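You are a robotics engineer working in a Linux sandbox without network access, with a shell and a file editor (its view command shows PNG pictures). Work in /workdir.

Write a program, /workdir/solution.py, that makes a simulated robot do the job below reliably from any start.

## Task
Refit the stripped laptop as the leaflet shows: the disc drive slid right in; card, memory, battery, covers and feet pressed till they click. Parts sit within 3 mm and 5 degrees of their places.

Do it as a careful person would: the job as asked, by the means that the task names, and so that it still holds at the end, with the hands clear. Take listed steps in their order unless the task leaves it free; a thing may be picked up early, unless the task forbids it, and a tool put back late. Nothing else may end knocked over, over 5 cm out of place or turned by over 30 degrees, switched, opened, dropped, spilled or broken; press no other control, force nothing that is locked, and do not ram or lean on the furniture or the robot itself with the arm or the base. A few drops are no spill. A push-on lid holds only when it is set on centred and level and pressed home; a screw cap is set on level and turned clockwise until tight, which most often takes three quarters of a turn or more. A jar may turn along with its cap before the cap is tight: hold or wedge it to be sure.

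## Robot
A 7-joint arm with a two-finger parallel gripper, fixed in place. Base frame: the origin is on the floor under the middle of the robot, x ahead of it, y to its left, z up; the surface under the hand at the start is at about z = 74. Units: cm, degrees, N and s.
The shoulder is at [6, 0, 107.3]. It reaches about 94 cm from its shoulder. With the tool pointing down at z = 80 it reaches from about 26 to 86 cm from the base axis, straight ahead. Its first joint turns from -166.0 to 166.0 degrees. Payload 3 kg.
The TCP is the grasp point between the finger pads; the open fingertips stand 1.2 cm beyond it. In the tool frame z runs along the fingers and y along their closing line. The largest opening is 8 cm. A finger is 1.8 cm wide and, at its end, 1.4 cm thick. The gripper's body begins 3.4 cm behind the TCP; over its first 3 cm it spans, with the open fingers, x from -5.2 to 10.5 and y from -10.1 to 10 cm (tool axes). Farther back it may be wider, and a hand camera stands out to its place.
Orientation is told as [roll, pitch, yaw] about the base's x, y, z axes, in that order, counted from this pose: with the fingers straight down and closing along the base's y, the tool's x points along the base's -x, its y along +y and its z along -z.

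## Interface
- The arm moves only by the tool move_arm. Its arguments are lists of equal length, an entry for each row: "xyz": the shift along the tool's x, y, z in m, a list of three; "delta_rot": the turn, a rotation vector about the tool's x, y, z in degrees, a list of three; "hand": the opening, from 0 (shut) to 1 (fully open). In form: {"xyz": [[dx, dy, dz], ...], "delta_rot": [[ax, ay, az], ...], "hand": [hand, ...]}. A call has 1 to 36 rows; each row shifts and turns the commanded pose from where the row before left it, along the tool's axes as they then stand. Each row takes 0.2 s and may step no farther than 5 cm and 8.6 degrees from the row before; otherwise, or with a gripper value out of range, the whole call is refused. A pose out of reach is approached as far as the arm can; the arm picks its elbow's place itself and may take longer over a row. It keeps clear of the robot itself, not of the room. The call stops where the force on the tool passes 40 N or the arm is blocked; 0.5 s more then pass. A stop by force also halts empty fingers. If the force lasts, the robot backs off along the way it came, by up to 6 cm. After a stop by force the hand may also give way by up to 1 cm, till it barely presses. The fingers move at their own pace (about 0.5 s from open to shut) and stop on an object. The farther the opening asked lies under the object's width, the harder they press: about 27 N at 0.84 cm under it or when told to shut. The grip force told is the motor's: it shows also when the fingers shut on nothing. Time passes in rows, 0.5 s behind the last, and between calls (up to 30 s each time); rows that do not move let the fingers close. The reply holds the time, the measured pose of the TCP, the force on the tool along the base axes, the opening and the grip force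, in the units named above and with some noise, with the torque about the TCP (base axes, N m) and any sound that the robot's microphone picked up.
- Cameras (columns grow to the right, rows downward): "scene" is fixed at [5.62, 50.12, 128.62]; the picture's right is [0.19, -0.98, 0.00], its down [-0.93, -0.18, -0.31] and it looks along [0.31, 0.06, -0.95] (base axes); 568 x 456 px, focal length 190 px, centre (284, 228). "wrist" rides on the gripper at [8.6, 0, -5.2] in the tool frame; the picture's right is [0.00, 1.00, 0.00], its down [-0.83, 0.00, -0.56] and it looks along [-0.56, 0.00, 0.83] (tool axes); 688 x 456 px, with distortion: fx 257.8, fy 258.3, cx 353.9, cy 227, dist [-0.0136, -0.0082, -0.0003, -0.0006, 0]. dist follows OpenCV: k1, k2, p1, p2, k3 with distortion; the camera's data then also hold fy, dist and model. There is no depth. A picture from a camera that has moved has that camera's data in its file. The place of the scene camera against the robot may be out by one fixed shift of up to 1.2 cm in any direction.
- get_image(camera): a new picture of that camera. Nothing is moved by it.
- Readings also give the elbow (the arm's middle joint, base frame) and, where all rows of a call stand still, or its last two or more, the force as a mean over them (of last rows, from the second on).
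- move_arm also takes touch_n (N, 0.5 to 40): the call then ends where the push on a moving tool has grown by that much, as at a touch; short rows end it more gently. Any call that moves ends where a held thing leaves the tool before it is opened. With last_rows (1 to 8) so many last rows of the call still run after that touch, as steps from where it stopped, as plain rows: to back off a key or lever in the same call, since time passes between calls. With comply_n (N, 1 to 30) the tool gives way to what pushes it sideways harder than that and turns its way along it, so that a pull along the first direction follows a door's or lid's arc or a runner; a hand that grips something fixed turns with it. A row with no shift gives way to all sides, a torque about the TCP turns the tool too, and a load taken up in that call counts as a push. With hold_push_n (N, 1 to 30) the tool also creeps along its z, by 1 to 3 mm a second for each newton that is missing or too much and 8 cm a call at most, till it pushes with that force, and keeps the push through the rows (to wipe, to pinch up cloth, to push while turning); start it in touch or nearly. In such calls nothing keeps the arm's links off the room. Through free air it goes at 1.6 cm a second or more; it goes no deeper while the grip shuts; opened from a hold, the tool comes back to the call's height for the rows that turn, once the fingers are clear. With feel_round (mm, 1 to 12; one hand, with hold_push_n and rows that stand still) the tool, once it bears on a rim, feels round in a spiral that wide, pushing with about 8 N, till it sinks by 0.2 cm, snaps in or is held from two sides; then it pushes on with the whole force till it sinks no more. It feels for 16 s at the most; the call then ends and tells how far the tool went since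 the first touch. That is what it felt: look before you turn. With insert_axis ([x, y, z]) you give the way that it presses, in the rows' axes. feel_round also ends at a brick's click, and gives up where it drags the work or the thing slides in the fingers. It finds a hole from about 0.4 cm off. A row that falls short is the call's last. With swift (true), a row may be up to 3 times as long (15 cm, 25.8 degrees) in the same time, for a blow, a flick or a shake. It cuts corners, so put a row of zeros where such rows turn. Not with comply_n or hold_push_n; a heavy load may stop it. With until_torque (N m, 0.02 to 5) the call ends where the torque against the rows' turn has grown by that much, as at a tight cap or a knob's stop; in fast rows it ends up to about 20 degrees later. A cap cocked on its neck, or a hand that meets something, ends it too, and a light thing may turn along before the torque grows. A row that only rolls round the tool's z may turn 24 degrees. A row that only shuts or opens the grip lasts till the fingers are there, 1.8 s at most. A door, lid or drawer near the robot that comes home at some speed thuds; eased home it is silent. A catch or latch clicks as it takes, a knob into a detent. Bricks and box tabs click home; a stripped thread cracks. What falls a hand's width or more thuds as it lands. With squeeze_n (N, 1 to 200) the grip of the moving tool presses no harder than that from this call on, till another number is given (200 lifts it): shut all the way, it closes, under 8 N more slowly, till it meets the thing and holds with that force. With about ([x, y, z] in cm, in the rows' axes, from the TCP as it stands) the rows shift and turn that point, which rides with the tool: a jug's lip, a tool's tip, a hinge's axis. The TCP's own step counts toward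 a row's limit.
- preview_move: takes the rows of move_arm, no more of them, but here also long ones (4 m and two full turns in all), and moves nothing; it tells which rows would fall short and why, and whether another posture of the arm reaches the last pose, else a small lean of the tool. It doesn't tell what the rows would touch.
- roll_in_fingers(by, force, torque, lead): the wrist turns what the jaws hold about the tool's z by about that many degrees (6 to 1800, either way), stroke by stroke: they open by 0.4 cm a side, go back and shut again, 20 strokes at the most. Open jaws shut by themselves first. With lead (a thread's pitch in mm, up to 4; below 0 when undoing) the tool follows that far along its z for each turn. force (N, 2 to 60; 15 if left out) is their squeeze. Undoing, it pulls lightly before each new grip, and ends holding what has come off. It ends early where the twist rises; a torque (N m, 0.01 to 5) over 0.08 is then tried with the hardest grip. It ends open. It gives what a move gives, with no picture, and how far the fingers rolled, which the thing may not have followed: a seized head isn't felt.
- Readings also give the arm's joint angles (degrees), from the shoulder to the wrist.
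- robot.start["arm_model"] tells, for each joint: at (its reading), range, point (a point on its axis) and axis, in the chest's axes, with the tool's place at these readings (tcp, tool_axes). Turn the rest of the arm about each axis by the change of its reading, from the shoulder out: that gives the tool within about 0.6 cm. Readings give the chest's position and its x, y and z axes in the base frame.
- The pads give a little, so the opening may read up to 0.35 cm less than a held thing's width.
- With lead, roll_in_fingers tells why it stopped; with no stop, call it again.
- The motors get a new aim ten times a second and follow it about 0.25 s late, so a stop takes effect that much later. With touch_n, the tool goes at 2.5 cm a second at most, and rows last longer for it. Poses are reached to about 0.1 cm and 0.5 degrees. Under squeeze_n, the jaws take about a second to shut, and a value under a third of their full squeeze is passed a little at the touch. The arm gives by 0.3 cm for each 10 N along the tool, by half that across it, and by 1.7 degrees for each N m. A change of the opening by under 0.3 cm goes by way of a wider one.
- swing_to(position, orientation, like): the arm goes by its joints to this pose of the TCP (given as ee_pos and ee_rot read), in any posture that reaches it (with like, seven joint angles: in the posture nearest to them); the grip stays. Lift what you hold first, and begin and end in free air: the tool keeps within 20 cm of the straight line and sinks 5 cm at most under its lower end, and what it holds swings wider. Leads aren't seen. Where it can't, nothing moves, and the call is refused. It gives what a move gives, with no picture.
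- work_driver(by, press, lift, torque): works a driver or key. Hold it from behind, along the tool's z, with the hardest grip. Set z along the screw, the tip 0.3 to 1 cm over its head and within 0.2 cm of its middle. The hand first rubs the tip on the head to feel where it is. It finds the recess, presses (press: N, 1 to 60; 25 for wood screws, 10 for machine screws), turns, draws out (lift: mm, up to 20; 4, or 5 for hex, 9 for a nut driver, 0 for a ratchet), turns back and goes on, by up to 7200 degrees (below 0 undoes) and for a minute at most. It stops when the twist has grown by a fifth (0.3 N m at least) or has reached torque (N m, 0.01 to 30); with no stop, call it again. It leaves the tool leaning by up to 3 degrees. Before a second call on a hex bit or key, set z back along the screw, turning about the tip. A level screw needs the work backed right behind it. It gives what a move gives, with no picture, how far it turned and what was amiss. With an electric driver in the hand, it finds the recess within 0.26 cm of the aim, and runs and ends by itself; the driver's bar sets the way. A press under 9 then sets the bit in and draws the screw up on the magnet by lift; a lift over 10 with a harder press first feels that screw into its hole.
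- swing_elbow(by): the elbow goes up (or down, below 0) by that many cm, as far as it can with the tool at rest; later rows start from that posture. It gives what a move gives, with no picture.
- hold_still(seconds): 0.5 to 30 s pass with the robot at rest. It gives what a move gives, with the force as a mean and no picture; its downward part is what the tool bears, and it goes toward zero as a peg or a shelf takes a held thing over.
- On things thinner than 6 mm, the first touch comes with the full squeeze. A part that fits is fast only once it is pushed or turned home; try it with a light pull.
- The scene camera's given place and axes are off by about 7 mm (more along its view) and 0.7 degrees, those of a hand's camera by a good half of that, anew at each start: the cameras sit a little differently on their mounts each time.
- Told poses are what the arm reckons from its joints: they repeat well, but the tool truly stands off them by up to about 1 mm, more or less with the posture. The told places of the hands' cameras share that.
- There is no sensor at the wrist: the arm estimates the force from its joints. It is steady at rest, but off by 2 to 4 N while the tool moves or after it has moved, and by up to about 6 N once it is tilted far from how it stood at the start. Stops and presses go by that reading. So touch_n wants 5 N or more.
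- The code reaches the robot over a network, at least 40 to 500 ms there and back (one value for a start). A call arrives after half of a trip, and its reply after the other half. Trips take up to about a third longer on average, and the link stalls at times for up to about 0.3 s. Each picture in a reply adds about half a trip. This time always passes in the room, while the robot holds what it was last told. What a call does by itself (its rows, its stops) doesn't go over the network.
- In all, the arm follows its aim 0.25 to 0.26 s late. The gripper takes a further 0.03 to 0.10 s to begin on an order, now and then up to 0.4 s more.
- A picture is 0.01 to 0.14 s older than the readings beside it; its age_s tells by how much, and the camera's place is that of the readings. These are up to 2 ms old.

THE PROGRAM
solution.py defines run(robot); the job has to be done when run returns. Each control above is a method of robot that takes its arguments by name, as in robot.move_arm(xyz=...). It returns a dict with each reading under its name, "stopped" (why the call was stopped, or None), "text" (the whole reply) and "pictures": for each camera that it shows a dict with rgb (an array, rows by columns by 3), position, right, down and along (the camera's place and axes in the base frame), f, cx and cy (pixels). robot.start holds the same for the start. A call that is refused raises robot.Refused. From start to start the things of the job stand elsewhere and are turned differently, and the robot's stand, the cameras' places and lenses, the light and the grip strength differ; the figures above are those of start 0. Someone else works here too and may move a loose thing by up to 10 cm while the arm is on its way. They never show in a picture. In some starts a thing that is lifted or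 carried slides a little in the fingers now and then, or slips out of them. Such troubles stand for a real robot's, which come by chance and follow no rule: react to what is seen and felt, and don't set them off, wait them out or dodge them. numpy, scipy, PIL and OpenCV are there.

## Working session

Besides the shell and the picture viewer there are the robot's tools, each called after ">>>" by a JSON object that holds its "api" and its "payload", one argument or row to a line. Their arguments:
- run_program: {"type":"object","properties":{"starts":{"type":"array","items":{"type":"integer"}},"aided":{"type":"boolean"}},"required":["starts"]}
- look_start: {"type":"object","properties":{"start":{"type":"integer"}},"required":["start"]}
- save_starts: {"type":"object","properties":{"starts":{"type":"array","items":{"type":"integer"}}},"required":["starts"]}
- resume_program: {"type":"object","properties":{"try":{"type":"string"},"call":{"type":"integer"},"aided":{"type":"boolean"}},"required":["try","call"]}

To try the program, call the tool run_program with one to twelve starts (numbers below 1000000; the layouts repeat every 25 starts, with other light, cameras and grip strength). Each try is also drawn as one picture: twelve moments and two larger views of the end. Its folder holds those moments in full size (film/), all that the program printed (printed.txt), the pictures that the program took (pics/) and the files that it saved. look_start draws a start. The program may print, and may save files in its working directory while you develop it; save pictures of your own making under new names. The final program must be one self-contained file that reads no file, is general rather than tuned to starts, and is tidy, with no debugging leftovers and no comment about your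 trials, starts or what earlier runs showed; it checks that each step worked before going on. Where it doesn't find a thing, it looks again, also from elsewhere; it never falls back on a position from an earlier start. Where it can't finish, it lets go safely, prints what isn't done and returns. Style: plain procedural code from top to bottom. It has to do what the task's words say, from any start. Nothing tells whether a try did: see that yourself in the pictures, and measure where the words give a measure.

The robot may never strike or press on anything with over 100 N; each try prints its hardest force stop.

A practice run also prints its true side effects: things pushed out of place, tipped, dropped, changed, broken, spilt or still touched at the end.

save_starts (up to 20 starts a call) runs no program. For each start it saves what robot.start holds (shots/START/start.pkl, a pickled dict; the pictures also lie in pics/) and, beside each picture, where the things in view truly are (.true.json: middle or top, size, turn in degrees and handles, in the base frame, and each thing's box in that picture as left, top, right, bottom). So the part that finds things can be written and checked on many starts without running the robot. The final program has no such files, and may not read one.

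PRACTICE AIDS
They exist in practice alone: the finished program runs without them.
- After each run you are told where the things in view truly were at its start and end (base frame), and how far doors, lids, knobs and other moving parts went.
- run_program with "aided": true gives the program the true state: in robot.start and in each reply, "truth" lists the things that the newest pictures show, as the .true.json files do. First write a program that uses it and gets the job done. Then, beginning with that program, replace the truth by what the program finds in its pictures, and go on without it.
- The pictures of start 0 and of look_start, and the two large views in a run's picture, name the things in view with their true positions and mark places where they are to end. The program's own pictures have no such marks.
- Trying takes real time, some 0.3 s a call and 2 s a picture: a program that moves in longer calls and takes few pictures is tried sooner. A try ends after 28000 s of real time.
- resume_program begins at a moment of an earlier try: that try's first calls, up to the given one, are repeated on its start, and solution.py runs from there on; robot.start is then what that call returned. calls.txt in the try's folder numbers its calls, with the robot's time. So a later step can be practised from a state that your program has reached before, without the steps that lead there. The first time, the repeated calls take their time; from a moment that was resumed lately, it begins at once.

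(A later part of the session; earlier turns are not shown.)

```bash
cd /workdir && cat src/00_head.py src/10_shapes.py src/30_motion.py
```

```text
"""Refits the stripped laptop in the order of its leaflet.

Lengths are in cm, angles in degrees, and poses are 4 x 4 matrices in the base frame. The laptop's frame lies on the
bench under its middle, with x to the right and y toward the battery bay, as in the leaflet's view from above. A part's
frame lies in its underside and has the laptop's axes once the part is fitted.
"""
import cv2
import numpy as np
from scipy.spatial.transform import Rotation

BENCH = 74.0  # the height of the bench, roughly
TRIES = 8  # for each part


# ---------------------------------------------------------------- poses

def pose(position=(0, 0, 0), yaw=0.0):
    T = turn([0, 0, yaw])
    T[:3, 3] = position
    return T


def turn(vector, about=(0, 0, 0)):
    T = np.eye(4)
    T[:3, :3] = cv2.Rodrigues(np.radians(np.asarray(vector, float)))[0]
    T[:3, 3] = about - T[:3, :3] @ about
    return T


def inverse(T):
    return np.linalg.inv(T)


def apply(T, points):
    return np.asarray(points, float) @ T[:3, :3].T + T[:3, 3]


def raised(T, height):
    return pose([0, 0, height]) @ T


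def wrap(angle, period=360.0):
    return (angle + period / 2) % period - period / 2


def yaw_of(T):
    return np.degrees(np.arctan2(T[1, 0] - T[0, 1], T[0, 0] + T[1, 1]))


def tilt_of(T):
    return np.degrees(np.arccos(np.clip(T[2, 2], -1, 1)))


def gap(A, B):
    """The shift and the rotation vector, along the base axes, that lead from pose A to pose B."""
    return np.r_[B[:3, 3] - A[:3, 3], Rotation.from_matrix(B[:3, :3] @ A[:3, :3].T).as_rotvec(degrees=True)]


def moved(T, step):
    return pose(step[:3]) @ turn(step[3:], T[:3, 3]) @ T


def length(vector):
    return float(np.linalg.norm(vector))


def grid(*ticks):
    return np.stack(np.meshgrid(*ticks), -1).reshape(-1, len(ticks))


# ---------------------------------------------------------------- shapes

COLOURS = ("dark", "print", "light", "metal", "green", "gold", "copper", "blue", "grey", "colourless")


def rectangle(x0, x1, y0, y1):
    return [(x0, y0), (x1, y0), (x1, y1), (x0, y1)]


def circle(x, y, radius):
    return [(x + radius * np.cos(a), y + radius * np.sin(a)) for a in np.arange(20) * np.pi / 10]


def line(*points):
    return [("edge", a, b) for a, b in zip(points, points[1:])]


def outline(corners, z):
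    return line(*[(x, y, z) for x, y in corners + corners[:1]])


def paint(corners, z, colour):
    return [("face", corners, z, colour)] if colour else []


def patch(corners, z, colour):
    return outline(corners, z) + paint(corners, z, colour)


def solid(x0, x1, y0, y1, z0, z1):
    return [("solid", (min(x0, x1), min(y0, y1), z0), (max(x0, x1), max(y0, y1), z1))]


def box(x0, x1, y0, y1, z0, z1, colour):
    corners = rectangle(x0, x1, y0, y1)
    uprights = [("edge", (x, y, z0), (x, y, z1)) for x, y in corners if z1 - z0 > 0.7]
    return solid(x0, x1, y0, y1, z0, z1) + patch(corners, z1, colour) + outline(corners, z0) + uprights


def colour_spots(faces):
    """Groups of spots, round a thing and then on each of its colours as seen from above: points, colour and weight."""
    corners = np.concatenate([face[0] for face in faces])
    rim = float(np.clip(0.12 * np.ptp(corners, axis=0).min(), 0.6, 2.0))
    low, scale = corners.min(0) - 2 * rim, 12 / rim
    labels = np.zeros(((corners.max(0) + 2 * rim - low) * scale).astype(int)[::-1], np.uint8)
    for number, face in enumerate(faces):
        cv2.fillPoly(labels, [np.round((face[0] - low) * scale).astype(np.int32)], number + 1)
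    even = cv2.morphologyEx(labels, cv2.MORPH_GRADIENT, np.ones((3, 3))) == 0
    colours = np.array([-1] + [COLOURS.index(face[2]) for face in faces])[labels]
    heights = np.array([faces[0][1]] + [face[1] for face in faces])[labels]
    groups = []
    for colour in np.unique(colours):
        y, x = np.nonzero(even & (colours == colour) & (cv2.dilate(labels, np.ones((25, 25))) > 0))
        points = np.c_[low + np.c_[x, y] / scale, heights[y, x]]
        groups.append((np.random.default_rng(0).permutation(points)[:int(np.clip(len(x) ** 0.5, 10, 48))], colour, len(x) ** 0.3))
    total = sum(weight for _, _, weight in groups[1:])
    return [(groups[0][0], COLOURS.index(faces[0][2]), 0.7)] + [(p, c, weight / total) for p, c, weight in groups[1:]]


def shape(pieces, spacing=0.2):
    """Points along a thing's edges, the boxes that make its bulk, and spots of its colours."""
    points, tangents, lines = [], [], []
    for number, (_, a, b) in enumerate(p for p in pieces if p[0] == "edge"):
        along = np.subtract(b, a)
        count = max(1, int(min(length(along) / spacing, 8 + length(along) / spacing / 3)))
        points += [a + along * (i + 1) / (count + 1) for i in range(count)]
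        tangents += [along / length(along)] * count
        lines += [number] * count
    faces = [p[1:] for p in pieces if p[0] == "face"]
    return {"points": np.array(points).reshape(-1, 3), "tangents": np.array(tangents).reshape(-1, 3),
            "lines": np.array(lines, int), "spots": colour_spots(faces) if faces else None,
            "solids": np.array([p[1:] for p in pieces if p[0] == "solid"], float).reshape(-1, 2, 3)}


def laptop_pieces():
    top, ledge = 3.2, 2.95
    pieces = paint(rectangle(-16.7, 16.7, -11.4, 11.4), top, "dark") + solid(-16.66, 16.66, -11.38, 11.38, 0, 1.38)
    pieces += line((-16.67, -10.4, top), (-16.67, 10.4, top)) + line((16.67, -10.4, top), (16.67, 10.4, top))
    pieces += line((-15.7, -11.38, top), (15.7, -11.38, top)) + line((-10.2, 11.38, 1.38), (10.2, 11.38, 1.38))
    pieces += solid(-16.66, -2.9, -11.38, 5.2, 1, top) + solid(16.1, 16.66, -11.38, 5.2, 1, top)
    pieces += line(*[(-16.67, y, z) for y, z in ((-10.05, 1.47), (-10.05, 2.85), (2.85, 2.85), (2.85, 1.47), (-10.05, 1.47))])
    pieces += solid(-2.9, 16.1, -11.1, 4.9, 1, 1.7) + solid(-1.26, 2.86, -0.85, 3.25, 1, 1.96) + solid(4.65, 7.95, -2, 1.4, 1, 2.2)
    pieces += solid(-2.9, -2.6, -11.1, 4.9, 1, ledge) + solid(15.8, 16.1, -11.1, 4.9, 1, ledge)
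    for y0, y1, inner0, inner1 in ((-11.38, -11.1, -11.38, -10.8), (-2.9, -2.5, -3.2, -2.2), (4.9, 5.2, 4.6, 5.2)):
        pieces += solid(-2.9, 16.1, y0, y1, 1, top) + solid(-2.9, 16.1, inner0, inner1, 1, ledge)
    for s in (-1, 1):
        rim = [(15.7, 11.38), (10.25, 11.38), (10.25, 6.62), (2.2, 6.62), (2.2, 5.2), (0, 5.2)]
        pieces += line(*[(s * x, y, top) for x, y in rim])
        pieces += solid(s * 10.25, s * 16.66, 5.2, 11.38, 1, top) + solid(s * 2.2, s * 10.25, 5.2, 6.62, 1, top)
        pieces += outline(rectangle(s * 12.27, s * 14.73, 8.07, 9.53), top)
    for y0, y1 in ((-11.1, -2.9), (-2.5, 4.9)):
        pieces += outline(rectangle(-2.9, 16.1, y0, y1), top)
        pieces += patch(rectangle(-2.6, 15.8, y0 + 0.3, y1 - 0.3), ledge, "blue")
    pieces += patch(rectangle(-13.12, -7.3, -8.71, -6.47), 3.24, "light")
    pieces += patch(rectangle(-1.26, 2.86, -0.85, 3.25), 2.23, "light")
    pieces += patch(rectangle(5.2, 7.4, -1.5, 0.9), 2.2, "dark") + line((4.6, 1.47, 2.46), (8.0, 1.47, 2.46))
    for s in (-1, 1):
        pieces += solid(0.8 + s * 1.8, 0.8 + s * 2.06, -0.85, 3.25, 1.7, 2.23)
        pieces += solid(4.6, 8.0, s * 1.57 - 0.3, s * 1.77 - 0.3, 1.7, 2.46)
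        for t in (-1, 1):
            pieces += solid(0.8 + s * 1.1, 0.8 + s * 2.06, 1.2 + t * 1.8, 1.2 + t * 2.05, 1.7, 2.23)
            pieces += solid(6.3 + s * 1.42, 6.3 + s * 1.65, t * 1.05 - 0.3, t * 1.57 - 0.3, 1.7, 2.55)
    for x in (0.6, 5.2):
        pieces += patch(rectangle(x - 1.0, x + 1.3, -10.0, -4.0), 2.31, "dark") + solid(x - 1.8, x + 1.8, -10.5, -3.5, 1, 2.3)
        pieces += line((x - 1.33, -10, 2.32), (x - 1.33, -4, 2.32)) + line((x - 1.8, -8.7, 2.3), (x - 1.8, -5.3, 2.3))
        pieces += solid(x - 1.8, x + 1.8, -10.68, -10.45, 1.7, 2.75) + solid(x - 1.8, x + 1.8, -3.55, -3.32, 1.7, 2.75)
    pieces += patch(rectangle(8.4, 14.8, -9.3, -4.7), 2.06, "dark") + solid(7.42, 7.62, -9.9, -4.1, 1.7, 2.55)
    return pieces


def leaflet_pieces():
    """The leaflet's lowest row of pictures, in the plane of its sheet."""
    pieces = paint(rectangle(-21, 21, 0, 9.4), 0, "dark") + patch(rectangle(-21, 21, 0, 9.4), 0, "light")
    pieces += outline(rectangle(-20.1, -12.1, 0.85, 9.4), 0) + outline(rectangle(4.2, 20.2, 0.85, 9.4), 0)
    pieces += patch([(-18.2, 1.6), (-12.6, 3.2), (-14, 6.5), (-19.7, 4.9)], 0, "metal")
    pieces += patch([(-7.3, 1.2), (1.5, 3.8), (-0.7, 8.7), (-9.5, 6.2)], 0, "dark")
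    return pieces + patch(rectangle(7.2, 17.3, 1.3, 8.0), 0, "dark") + solid(-21.5, 21.5, -1, 12, -0.1, 0)


def memory_pieces():
    pieces = box(-1.5, 1.5, -3.38, 3.38, 0, 0.26, "green") + paint(rectangle(-1.5, -1.18, -3.23, 3.23), 0.27, "gold")
    pieces += line((-1.18, -3.2, 0.27), (-1.18, 3.2, 0.27))
    for x in (-0.53, 0.76):
        for y in (-2.4, -0.9, 0.9, 2.4):
            pieces += patch(rectangle(x - 0.46, x + 0.46, y - 0.62, y + 0.61), 0.31, "dark")
    return pieces


def pipe_pieces():
    tube = [(1.5, -0.45), (2.35, -0.45), (4.4, 2.15), (8.3, 2.15), (8.3, 3.05), (3.95, 3.05), (1.9, 0.45), (1.5, 0.45)]
    pieces = box(-2.85, 2.85, -1.79, 1.79, 0.56, 0.75, "copper") + solid(-1.5, 1.5, -1.75, 1.75, 0.55, 1.12)
    pieces += line(*[(x, y, 1.12) for x, y in [(1.5, 1.75), (-1.5, 1.75), (-1.5, -1.75), (1.5, -1.75)] + tube[:4]])
    pieces += line(*[(x, y, 1.12) for x, y in tube[4:] + [(1.5, 1.75)]]) + paint(tube, 1.12, "copper")
    pieces += line((4.4, 2.15, 0.88), (8.3, 2.15, 0.88)) + line((4.4, 3.05, 0.88), (8.3, 3.05, 0.88))
    pieces += solid(4.0, 8.3, 2.15, 3.05, 0.88, 1.12) + box(8.32, 13.08, 2.1, 3.08, 0.02, 1.15, "copper")
    return pieces + outline(circle(-2.35, 1.2, 0.27)[::2], 0.75) + outline(circle(2.35, -1.2, 0.27)[::2], 0.75)


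def cover_pieces(half, vented):
    pieces = box(-9.45, 9.45, -half, half, 0, 0.2, "dark") + solid(-2.3, 2.3, -0.62, 0.62, 0.2, 1.05)
    pieces += outline(rectangle(-2.35, 2.35, -0.65, 0.65), 1.05)
    for s in (-1, 1):
        if vented:
            for y0, y1 in ((-2.5, -0.3), (0.3, 2.5)):
                pieces += paint(rectangle(s * 3.4, s * 8.6, y0, y1), 0.22, "print")
                for x in np.arange(3.5, 8.6, 2.5):
                    pieces += outline(rectangle(s * x - 0.11, s * x + 0.11, y0, y1), 0.24)
        else:
            pieces += paint(rectangle(s * 4.0, s * 8.0, -0.32, 0.32), 0.22, "print")
            pieces += line((s * 7.4, 0.34, 0.22), (s * 3.96, 0.34, 0.22), (s * 3.96, -0.34, 0.22), (s * 7.4, -0.34, 0.22))
    return pieces


def finger_pieces(opening):
    """The fingers in the tool frame: the edges of their pads that face the camera, and their bulk."""
    pieces = solid(-3.2, 2.2, -10, 10, -6, -3.9)
    for s in (-1, 1):
        y = opening / 2
        pieces += line((0.9, s * (y + 0.3), 0.94), (0.9, s * (y + 0.85), 0.94))
        pieces += line((0.9, s * (y + 0.94), 0.75), (0.9, s * (y + 0.94), -0.55))
        pieces += line((-0.9, s * (y + 0.35), -0.57), (-0.9, s * (y + 0.8), -0.57))
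        pieces += solid(-0.95, 0.95, s * (y - 0.05), s * (y + 1.5), -0.75, 1.27)
        pieces += solid(-1.1, 1.1, s * (y + 0.7), s * (y + 2.8), -3.6, -0.6)
        pieces += solid(-1.1, 1.1, s * y, s * (y + 2.8), -3.6, -2.6)
    return pieces


PIECES = {
    "laptop": laptop_pieces(),
    "leaflet": leaflet_pieces(),
    "processor": box(-1.75, 1.75, -1.75, 1.75, 0, 0.31, "green")
    + patch(rectangle(-0.9, 0.9, -0.6, 0.6), 0.35, "colourless")
    + patch([(-1.65, -1.65), (-0.79, -1.65), (-1.65, -0.79)], 0.33, "gold"),
    "fan": box(-2.36, 2.36, -2.36, 2.36, 0.05, 0.92, "dark") + paint(circle(0, 0, 1.9), 0.92, "print")
    + patch(circle(0, 0, 0.92), 1.02, "light"),
    "heat pipe": pipe_pieces(),
    "card": box(-1.35, 1.35, -1.5, 1.5, 0, 0.3, "green") + patch(rectangle(-1.1, 1.1, -0.78, 1.22), 0.32, "light")
    + paint(rectangle(-1.2, 1.2, -1.5, -1.2), 0.31, "gold") + line((-1.2, -1.2, 0.31), (1.2, -1.2, 0.31)),
    "memory": memory_pieces(),
    "disk": box(-3.89, 3.89, -2.69, 2.69, 0.04, 0.78, "metal") + patch(rectangle(-3.25, 2.35, -2.1, 2.1), 0.8, "light")
    + paint(rectangle(-2.9, 2.0, -1.8, 1.8), 0.8, "metal") + paint(rectangle(3.4, 3.9, -1.9, 1.9), 0.8, "dark")
    + line((3.9, -1.9, 0.8), (3.4, -1.9, 0.8), (3.4, 1.9, 0.8), (3.9, 1.9, 0.8)),
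    "drive": box(-6.08, 6.67, -6.38, 6.38, 0.02, 1.27, "metal") + box(-6.67, -6.1, -6.58, 6.58, 0, 1.4, "dark")
    + patch(rectangle(-2.6, 3.2, -3.92, 3.92), 1.3, "light") + paint(rectangle(-2.4, 2.8, -3.6, 3.6), 1.3, "metal")
    + patch(rectangle(0.44, 1.66, -3.58, 3.58), 1.3, "gold"),
    "vented cover": cover_pieces(3.65, True),
    "plain cover": cover_pieces(4.05, False),
    "battery": box(-10.15, 10.15, -2.3, 2.3, 0.05, 1.83, "dark") + paint(rectangle(-7.2, 0, -1.2, 1.4), 1.85, "print")
    + patch(rectangle(3.8, 6.2, -2.4, -1.5), 1.88, "light") + outline(rectangle(-7.18, -0.33, -1.3, -0.52), 1.88),
    "foot": paint(rectangle(-1.55, 1.55, -1.15, 1.15), 0.8, "grey") + box(-1.145, 1.145, -0.645, 0.645, 0.055, 1.545, None),
}
SHAPES = {name: shape(pieces) for name, pieces in PIECES.items()}

# The leaflet's steps: each part, and where its frame belongs in the laptop's.
STEPS = [("processor", (0.8, 1.2, 1.96)), ("fan", (11.4, 0.4, 1.7)), ("heat pipe", (0.8, 1.2, 1.7)),
         ("card", (6.3, -0.3, 2.2)), ("memory", (5.2, -7, 2.3)), ("memory", (0.6, -7, 2.3)),
         ("disk", (11.6, -7, 2.06)), ("drive", (-10.5, -3.6, 1.47)),
         ("vented cover", (6.6, 1.2, 2.97)), ("plain cover", (6.6, -7, 2.97)), ("battery", (0, 9.02, 1.38)),
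         ("foot", (13.5, 8.8, 2.72)), ("foot", (-13.5, 8.8, 2.72))]

# Where a part can be gripped, best first: x, y, height of the fingertips for a full grip, yaw of the hand, width there.
GRIPS = {
    "processor": [(0, 0, -0.47, 0, 3.5), (0, 0, -0.47, 90, 3.5)],
    "fan": [(0, 0, 0.12, 90, 4.8), (0, 0, 0.12, 0, 4.8)],
    "heat pipe": [(0.3, 0, 0.33, 0, 3.6), (0, -1.0, 0, 90, 5.7), (9.4, 2.6, 0.2, 0, 1.0), (12, 2.6, 0.2, 0, 1.0)],
    "card": [(0, 0, -0.46, 90, 2.7), (0, 0, -0.46, 0, 3.0)],
    "memory": [(0, 0, -0.48, 90, 3.0), (0, 0, -0.48, 0, 6.76)],
    "disk": [(0, 0, 0.05, 0, 5.4), (0, 0, 0.05, 90, 7.75)],
    "vented cover": [(0, 0, 0.27, 0, 1.4)],
    "plain cover": [(0, 0, 0.27, 0, 1.4)],
    "battery": [(0, 0, 0.93, 0, 4.75)],
    "foot": [(0, 0, 0.62, 0, 1.4), (0, 0, 0.62, 90, 2.4)],
}

# How far along its edges a part can also be gripped off its middle.
LEEWAY = {"processor": 1.3, "fan": 1.5, "card": 1.0, "memory": 1.4, "disk": 2.8, "battery": 2.0}

# The parts that click home.
CLICKS = ("card", "memory", "vented cover", "plain cover", "battery", "foot")

# A foot looks alike after each quarter turn about its length; on its side it feels wider, upside down it doesn't click.
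FOOT_ROLLS = [turn([angle, 0, 0], [0, 0, 0.8]) for angle in (0, 90, 180, 270)]

# A place before the drive's bay, on the stand that leads to it, with room for the drive to turn.
BEFORE_BAY = (-27.3, -9.0, 1.5)

# The turn about its upright that leaves a part looking and fitting the same.
TURNS = {"fan": 90, "vented cover": 180, "plain cover": 180, "foot": 180}
< truncated lines 299-301 >
...--------------------------------------------- the arm

FLIP = np.diag([-1.0, 1.0, -1.0, 1.0])
TIP = 1.23  # from the TCP to the fingertips
CRUISE = 7.5  # the TCP's height over the bench on the empty hand's way
DOWN = np.array([0.0, 0.0, -1.0])


def hand_at(position, yaw, pitch=0.0):
    """A tool pose with the fingers down and the camera looking toward yaw; pitch turns its look farther down."""
    return pose(position, yaw) @ turn([0, pitch, 0]) @ FLIP


def backed(tool, distance):
    return tool @ pose([0, 0, -distance])


def tool_of(reading):
    T = pose(reading["ee_pos"])
    T[:3, :3] = Rotation.from_euler("xyz", reading["ee_rot"], degrees=True).as_matrix()
    return T @ FLIP


def forward(job, joints):
    """The tool's pose at these joint angles, and its Jacobian."""
    model = job["arm"]
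    T, axes, points = pose(job["chest"]), [], []
    for axis, point, angle in zip(np.array(model["axis"]), model["point"], joints - np.array(model["at"])):
        axes.append(T[:3, :3] @ axis)
        points.append(apply(T, point))
        T = T @ turn(axis * angle, point)
    tool = pose(model["tcp"])
    tool[:3, :3] = np.array(model["tool_axes"]).T
    tool = T @ tool
    return tool, np.c_[np.radians(np.cross(axes, tool[:3, 3] - points)), np.array(axes) / 3].T


def bearing(job, position):
    return np.degrees(np.arctan2(position[1] - job["shoulder"][1], position[0] - job["shoulder"][0]))


def radius(job, position):
    return length((position - job["shoulder"])[:2])


def solve(job, target, joints):
    """Joint angles near the given ones that reach the pose with the same swivel of the elbow, or None."""
    low, high = job["limits"]
    for _ in range(25):
        tool, jacobian = forward(job, joints)
        error = gap(tool, target) / [1, 1, 1, 3, 3, 3]
        if length(error) < 0.02:
            return joints
        jacobian[:, 2] = 0
        step = jacobian.T @ np.linalg.solve(jacobian @ jacobian.T + 1e-4 * np.eye(6), error)
        joints = np.clip(joints + step * min(1, 25 / np.abs(step).max()), low + 0.5, high - 0.5)
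    return None


def posture(job, *targets):
    """Joint angles for the first pose from which the arm can go on through the others, and how easy that is (0 to 7).

    An easy posture has the elbow up and is well away from joint limits and singular postures.
    """
    low, high = job["limits"]
    toward, middle = bearing(job, targets[0][:3, 3]), (low[6] + high[6]) / 2
    best, best_ease = None, 0.0
    for swivel in (0, -25, 25, -55, 55, -82, 82):
        roll = middle + wrap(toward - yaw_of(targets[0] @ FLIP) + 0.5 * swivel - middle)
        path, ease = [np.array([toward - swivel, 25, swivel, 140, -0.7 * swivel, 35, roll])], 7 - abs(swivel) / 60
        for target in targets:
            path.append(solve(job, target, path[-1]) if ease > best_ease else None)
            if path[-1] is None:
                break
            room = np.minimum(path[-1] - low, high - path[-1]) - [4, 4, 4, 0.8, 4, 4, 4]
            freedom = np.degrees(np.linalg.svd(forward(job, path[-1])[1])[1][-1])
            ease = min(ease, min(freedom, 4) + min(room.min() / 3, 3) - abs(swivel) / 60) if room.min() > 0 else 0
        else:
            if ease > best_ease:
                best, best_ease = path[1], ease
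    return best, best_ease


def listen(job, reading):
    """Notes which part near the hand is heard to snap home, or to pop out again."""
    parts = [(length((seat_of(job, part) - job["tool"])[:2, 3]), part) for part in job["parts"] if part["name"] in CLICKS]
    for word in str(reading.get("heard", "")).split():
        for distance, part in sorted(parts, key=lambda pair: pair[0]):
            if ("snap" in word or "click" in word) and not part["clicked"] and part["placed"] and distance < 12:
                part["clicked"] = True
                break
            if "pop" in word and part["clicked"]:
                part.update(clicked=False, fitted=False, pose=seat_of(job, part))
                break


def note(job, reading, aim):
    """Keeps a reply and the commanded pose; tells whether the move ran to its end."""
    whole = not reading["stopped"] and not any(key.startswith("out of reach") for key in reading)
    job["reading"], job["tool"] = reading, tool_of(reading)
    job["aim"] = aim if whole else job["tool"]
    listen(job, reading)
    return whole


def move(job, *targets, step=3.0, rest=0, opening=None, **options):
    """Takes the tool along straight lines through the targets, by step cm a row, and rests for some rows."""
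    if opening is not None:
        job["opening"] = float(np.clip(opening, 0, 8))
    rows, T = [], job["aim"]
    for target in targets:
        way = gap(T, target)
        count = int(max(1, np.ceil(length(way[:3]) / step), np.ceil(length(way[3:]) / min(8, 8 * step))))
        for _ in range(count):
            rows.append((T[:3, :3].T @ way[:3] / count / 100, T[:3, :3].T @ way[3:] / count, moved(T, way / count)))
            T = rows[-1][2]
    rows += [(np.zeros(3), np.zeros(3), T)] * rest
    for first in range(0, len(rows), 36):
        shifts, turns, aims = zip(*rows[first:first + 36])
        reading = job["robot"].move_arm(xyz=np.array(shifts).tolist(), delta_rot=np.array(turns).tolist(),
                                        hand=[job["opening"] / 8] * len(aims), **options)
        if not note(job, reading, aims[-1]):
            return False
    return True


def settle(job, target):
    """Brings the tool to the target, making up for what the arm falls short by."""
    whole = move(job, target, step=0.5, touch_n=8)
    for _ in range(3):
        error = gap(job["tool"], target)[:3]
        if not whole or length(error) > 0.5 or length(error * [1, 1, 0.7]) < 0.05:
            break
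        whole = move(job, pose(0.7 * error) @ job["aim"])
    return whole


def ease_in(job, target, way, first, last=0.0, give=0.2):
    """Takes the tool along the way in short stages, from first to last cm before the target.

    It ends early at a click, or where the tool is held back so that the arm gives by so many cm (about 3 N a mm).
    It tells how far is left to the target.
    """
    whole = settle(job, pose(-way * first) @ target)
    stages = max(1, int(np.ceil((first - last) / 0.28)))
    for left in np.linspace(first, last, stages + 1)[:-1]:
        if not whole or (target - job["tool"])[:3, 3] @ way > left + give or job["reading"].get("heard"):
            break
        whole = move(job, pose(way * (first - last) / stages) @ job["aim"], step=0.15)
    return (target - job["tool"])[:3, 3] @ way


def swing(job, target, joints):
    angles = Rotation.from_matrix((target @ FLIP)[:3, :3]).as_euler("xyz", degrees=True)
    try:
        reading = job["robot"].swing_to(position=target[:3, 3].tolist(), orientation=angles.tolist(), like=joints.tolist())
    except job["robot"].Refused:
        return False
    return note(job, reading, target)


def hops(job, first, last, depth=0):
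    """Postures that lead from the first to the last so that the tool keeps near the straight line between them."""
    A, B = forward(job, first)[0], forward(job, last)[0]
    leans = [gap(np.eye(4), pose(yaw=-yaw_of(T @ FLIP)) @ T @ FLIP)[3:] for T in (A, B)]
    nearest = min(36, radius(job, A[:3, 3]), radius(job, B[:3, 3]))
    strays = False
    for share in (0.25, 0.75, 0.5):
        joints = first + share * (last - first)
        tool, position = forward(job, joints)[0], A[:3, 3] + share * (B - A)[:3, 3]
        position += pose(yaw=bearing(job, position))[:3, 0] * max(0, nearest - radius(job, position))
        wanted = pose(position, yaw_of(tool @ FLIP)) @ turn(leans[0] + share * (leans[1] - leans[0])) @ FLIP
        error = gap(wanted, tool)
        strays |= length(error[:3]) > 2.5 or error[2] < -0.4 or length(error[3:]) > 5
    if not strays:
        return [last]
    for nearer in (0, 1.5, 4) if depth < 4 else ():
        middle = solve(job, pose(-nearer * pose(yaw=bearing(job, position))[:3, 0]) @ wanted, joints)
        if middle is not None:
            halves = hops(job, first, middle, depth + 1), hops(job, middle, last, depth + 1)
            return None if None in halves else halves[0] + halves[1]
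    return None


def outward(job, tool, distance):
    """The pose shifted away from the shoulder till the wrist is at least this far from it."""
    wrist = backed(tool, 21)[:3, 3]
    return pose(pose(yaw=bearing(job, wrist))[:3, 0] * max(0.0, distance - radius(job, wrist))) @ tool


def way_down(job, target, height):
    """Poses that lead down toward the target from cruising height; they keep the wrist well out from the shoulder."""
    over = raised(target, max(0.0, job["laptop"][2, 3] + height - target[2, 3]))
    if radius(job, backed(over, 21)[:3, 3]) > 33:
        return [over]
    return [outward(job, over, 35), raised(over, -min(over[2, 3] - target[2, 3], 1.4 if job["hold"] is None else 0.0))]


def cruise(job, tool):
    """The TCP's height at which the hand, turned like this, takes what it holds safely over everything."""
    if job["hold"] is None:
        return CRUISE
    corners = corners_of(job["held"]["name"], tool @ job["hold"]) - tool[:3, 3]
    top = max([3.2] + [corners_of(part["name"], part["seat"])[:, 2].max() for part in job["parts"] if part["fitted"]])
    return top + 1.3 + max(TIP + 0.3, np.max(0.09 * np.linalg.norm(corners[:, :2], axis=1) - corners[:, 2]))


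def swings(job, start, ends):
    """The postures by which the arm swings from where it is, round the leaflet, to the first of the ends; or None."""
    stops, path = [ends], [np.array(job["reading"]["joint angles"])]
    if job["leaflet"] is not None:
        behind = pose(yaw=yaw_of(job["leaflet"]))[:3, 1]
        for T in (ends[0], start):
            depth = (T - job["leaflet"])[:3, 3] @ behind + 12
            if depth > 0:
                stops.insert(0, [pose(-behind * (depth + 1)) @ T])
    for stop in stops:
        joints = posture(job, *stop)[0]
        leg = None if joints is None else hops(job, path[-1], joints)
        if leg is None:
            return None
        path += leg
    return path[1:]


def travel(job, target, *later):
    """Takes the tool over everything on the bench to the target or over it, in a posture that suits the later poses."""
    down = way_down(job, target, cruise(job, target))
    if posture(job, *down, target, *later)[0] is None:
        return False
    up = way_down(job, job["aim"], cruise(job, job["aim"]))[::-1]
    if length(gap(job["aim"], up[-1])) > 0.2 and not move(job, *up, step=1.5):
        return False
    path = swings(job, job["aim"], [*down, target, *later])
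    if path is None and move(job, outward(job, job["aim"], 43), step=2):
        down.insert(0, outward(job, down[0], 43))
        path = swings(job, job["aim"], [*down, target, *later])
    if path is None or not all(swing(job, forward(job, joints)[0], joints) for joints in path[:-1]):
        return False
    return swing(job, down[0], path[-1]) and move(job, *down[1:], step=1.5)


def width(job):
    return job["reading"]["gripper_width"]


def force(job):
    return np.array(job["reading"].get("mean force", job["reading"]["contact_force"]))


def look(job):
    """A new view from the hand's camera, placed by the calibrated mount."""
    reading = job["robot"].get_image(camera="wrist")
    listen(job, reading)
    view = make_view(reading["pictures"]["wrist"])
    view["tool"] = view["camera"] @ inverse(job["told mount"])
    view["tool"][:3, 3] = job["tool"][:3, 3]
    view["camera"] = view["tool"] @ job["mount"]
    view["blockers"] = [(shape(finger_pieces(width(job)), 0.1), view["tool"])]
    job["tool"] = view["tool"]
    return classify(view, white_of([view]) if job["white"] is None else job["white"])


def calibrate(job, views, laptop):
    """Fits the camera's mount and the laptop's pose together, to the edges of the laptop and of the open fingers."""
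    prior = np.diag(1 / np.square([2, 2, 1, 0.05, 0.05, 5, 0.5, 0.5, 0.5, 0.6, 0.6, 0.6]))
    for reach in (5, 4, 4, 3, 3, 2, 2, 1.5, 1.5):
        normal = prior.copy()
        pull = prior @ np.r_[gap(laptop, pose(laptop[:3, 3], yaw_of(laptop))), gap(job["mount"], job["told mount"])]
        for view in views:
            fingers = dict(view["blockers"][0][0], solids=[])
            for thing, T, seen_by, share in ((SHAPES["laptop"], laptop, view, 1), (fingers, view["tool"], dict(view, blockers=[]), 0)):
                points, slopes, offsets, clarity, _ = match_edges(seen_by, thing, T, [], reach)
                axes, eye = view["tool"][:3, :3], view["camera"][:3, 3]
                rows = np.c_[share * slopes, share * np.radians(np.cross(points - T[:3, 3], slopes)),
                             -slopes @ axes, -np.radians(np.cross(points - eye, slopes)) @ axes]
                weighted = rows.T * trust(offsets, clarity, reach) * (0.1 if share else 1)
                normal, pull = normal + weighted @ rows, pull + weighted @ offsets
        step = np.linalg.solve(normal, pull)
        laptop, job["mount"] = moved(laptop, step[:6]), moved(job["mount"], step[6:])
        for view in views:
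            view["camera"] = view["tool"] @ job["mount"]
    return laptop


def mount_from_fingers(job, views):
    """A first estimate of the camera's mount: the shift that lays the open fingers' dark pads on those in the views."""
    view = dict(views[0], camera=job["told mount"])
    grey = np.log(np.mean([v["image"].mean(2) for v in views], axis=0) + 10)
    pads = views[0]["blockers"][0][0]
    outward = np.array([(0, 0, 1), (0, -1, 0), (-1.5, 0, 0), (0, 0, 1), (0, 1, 0), (-1.5, 0, 0)])[pads["lines"]]
    best = np.zeros(3)
    for spread, apart in ((1.0, 0.14), (0.25, 0.06)):
        shifts = best + np.mgrid[-1:1:21j, -1:1:21j, -1:1:21j].reshape(3, -1).T * spread
        outer, inner = (sample(grey, project(view, pads["points"] + s * outward - shifts[:, None])) for s in (apart, -apart))
        best = shifts[np.argmax((outer - inner).mean(1))]
    job["mount"] = pose(best) @ job["told mount"]
    for view in views:
        view["camera"] = view["tool"] @ job["mount"]


def begin(robot):
    start = robot.start
    tool, chest = tool_of(start), np.array(start["chest position"])
    told = inverse(tool) @ camera_of(start["pictures"]["wrist"])
    return {"robot": robot, "reading": start, "tool": tool, "aim": tool, "opening": 8.0, "chest": chest,
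            "arm": start["arm_model"], "held": None, "hold": None,
            "shoulder": chest + start["arm_model"]["point"][0], "told mount": told, "mount": told,
            "limits": np.array(start["arm_model"]["range"]).T, "white": None, "laptop": pose([0, 0, BENCH]), "leaflet": None,
            "stands": np.zeros((0, 3)),
            "parts": [{"name": name, "seat": pose(seat), "pose": None, "placed": False, "clicked": False, "fitted": False,
                       "tried": [], "not at": []} for name, seat in STEPS]}
```

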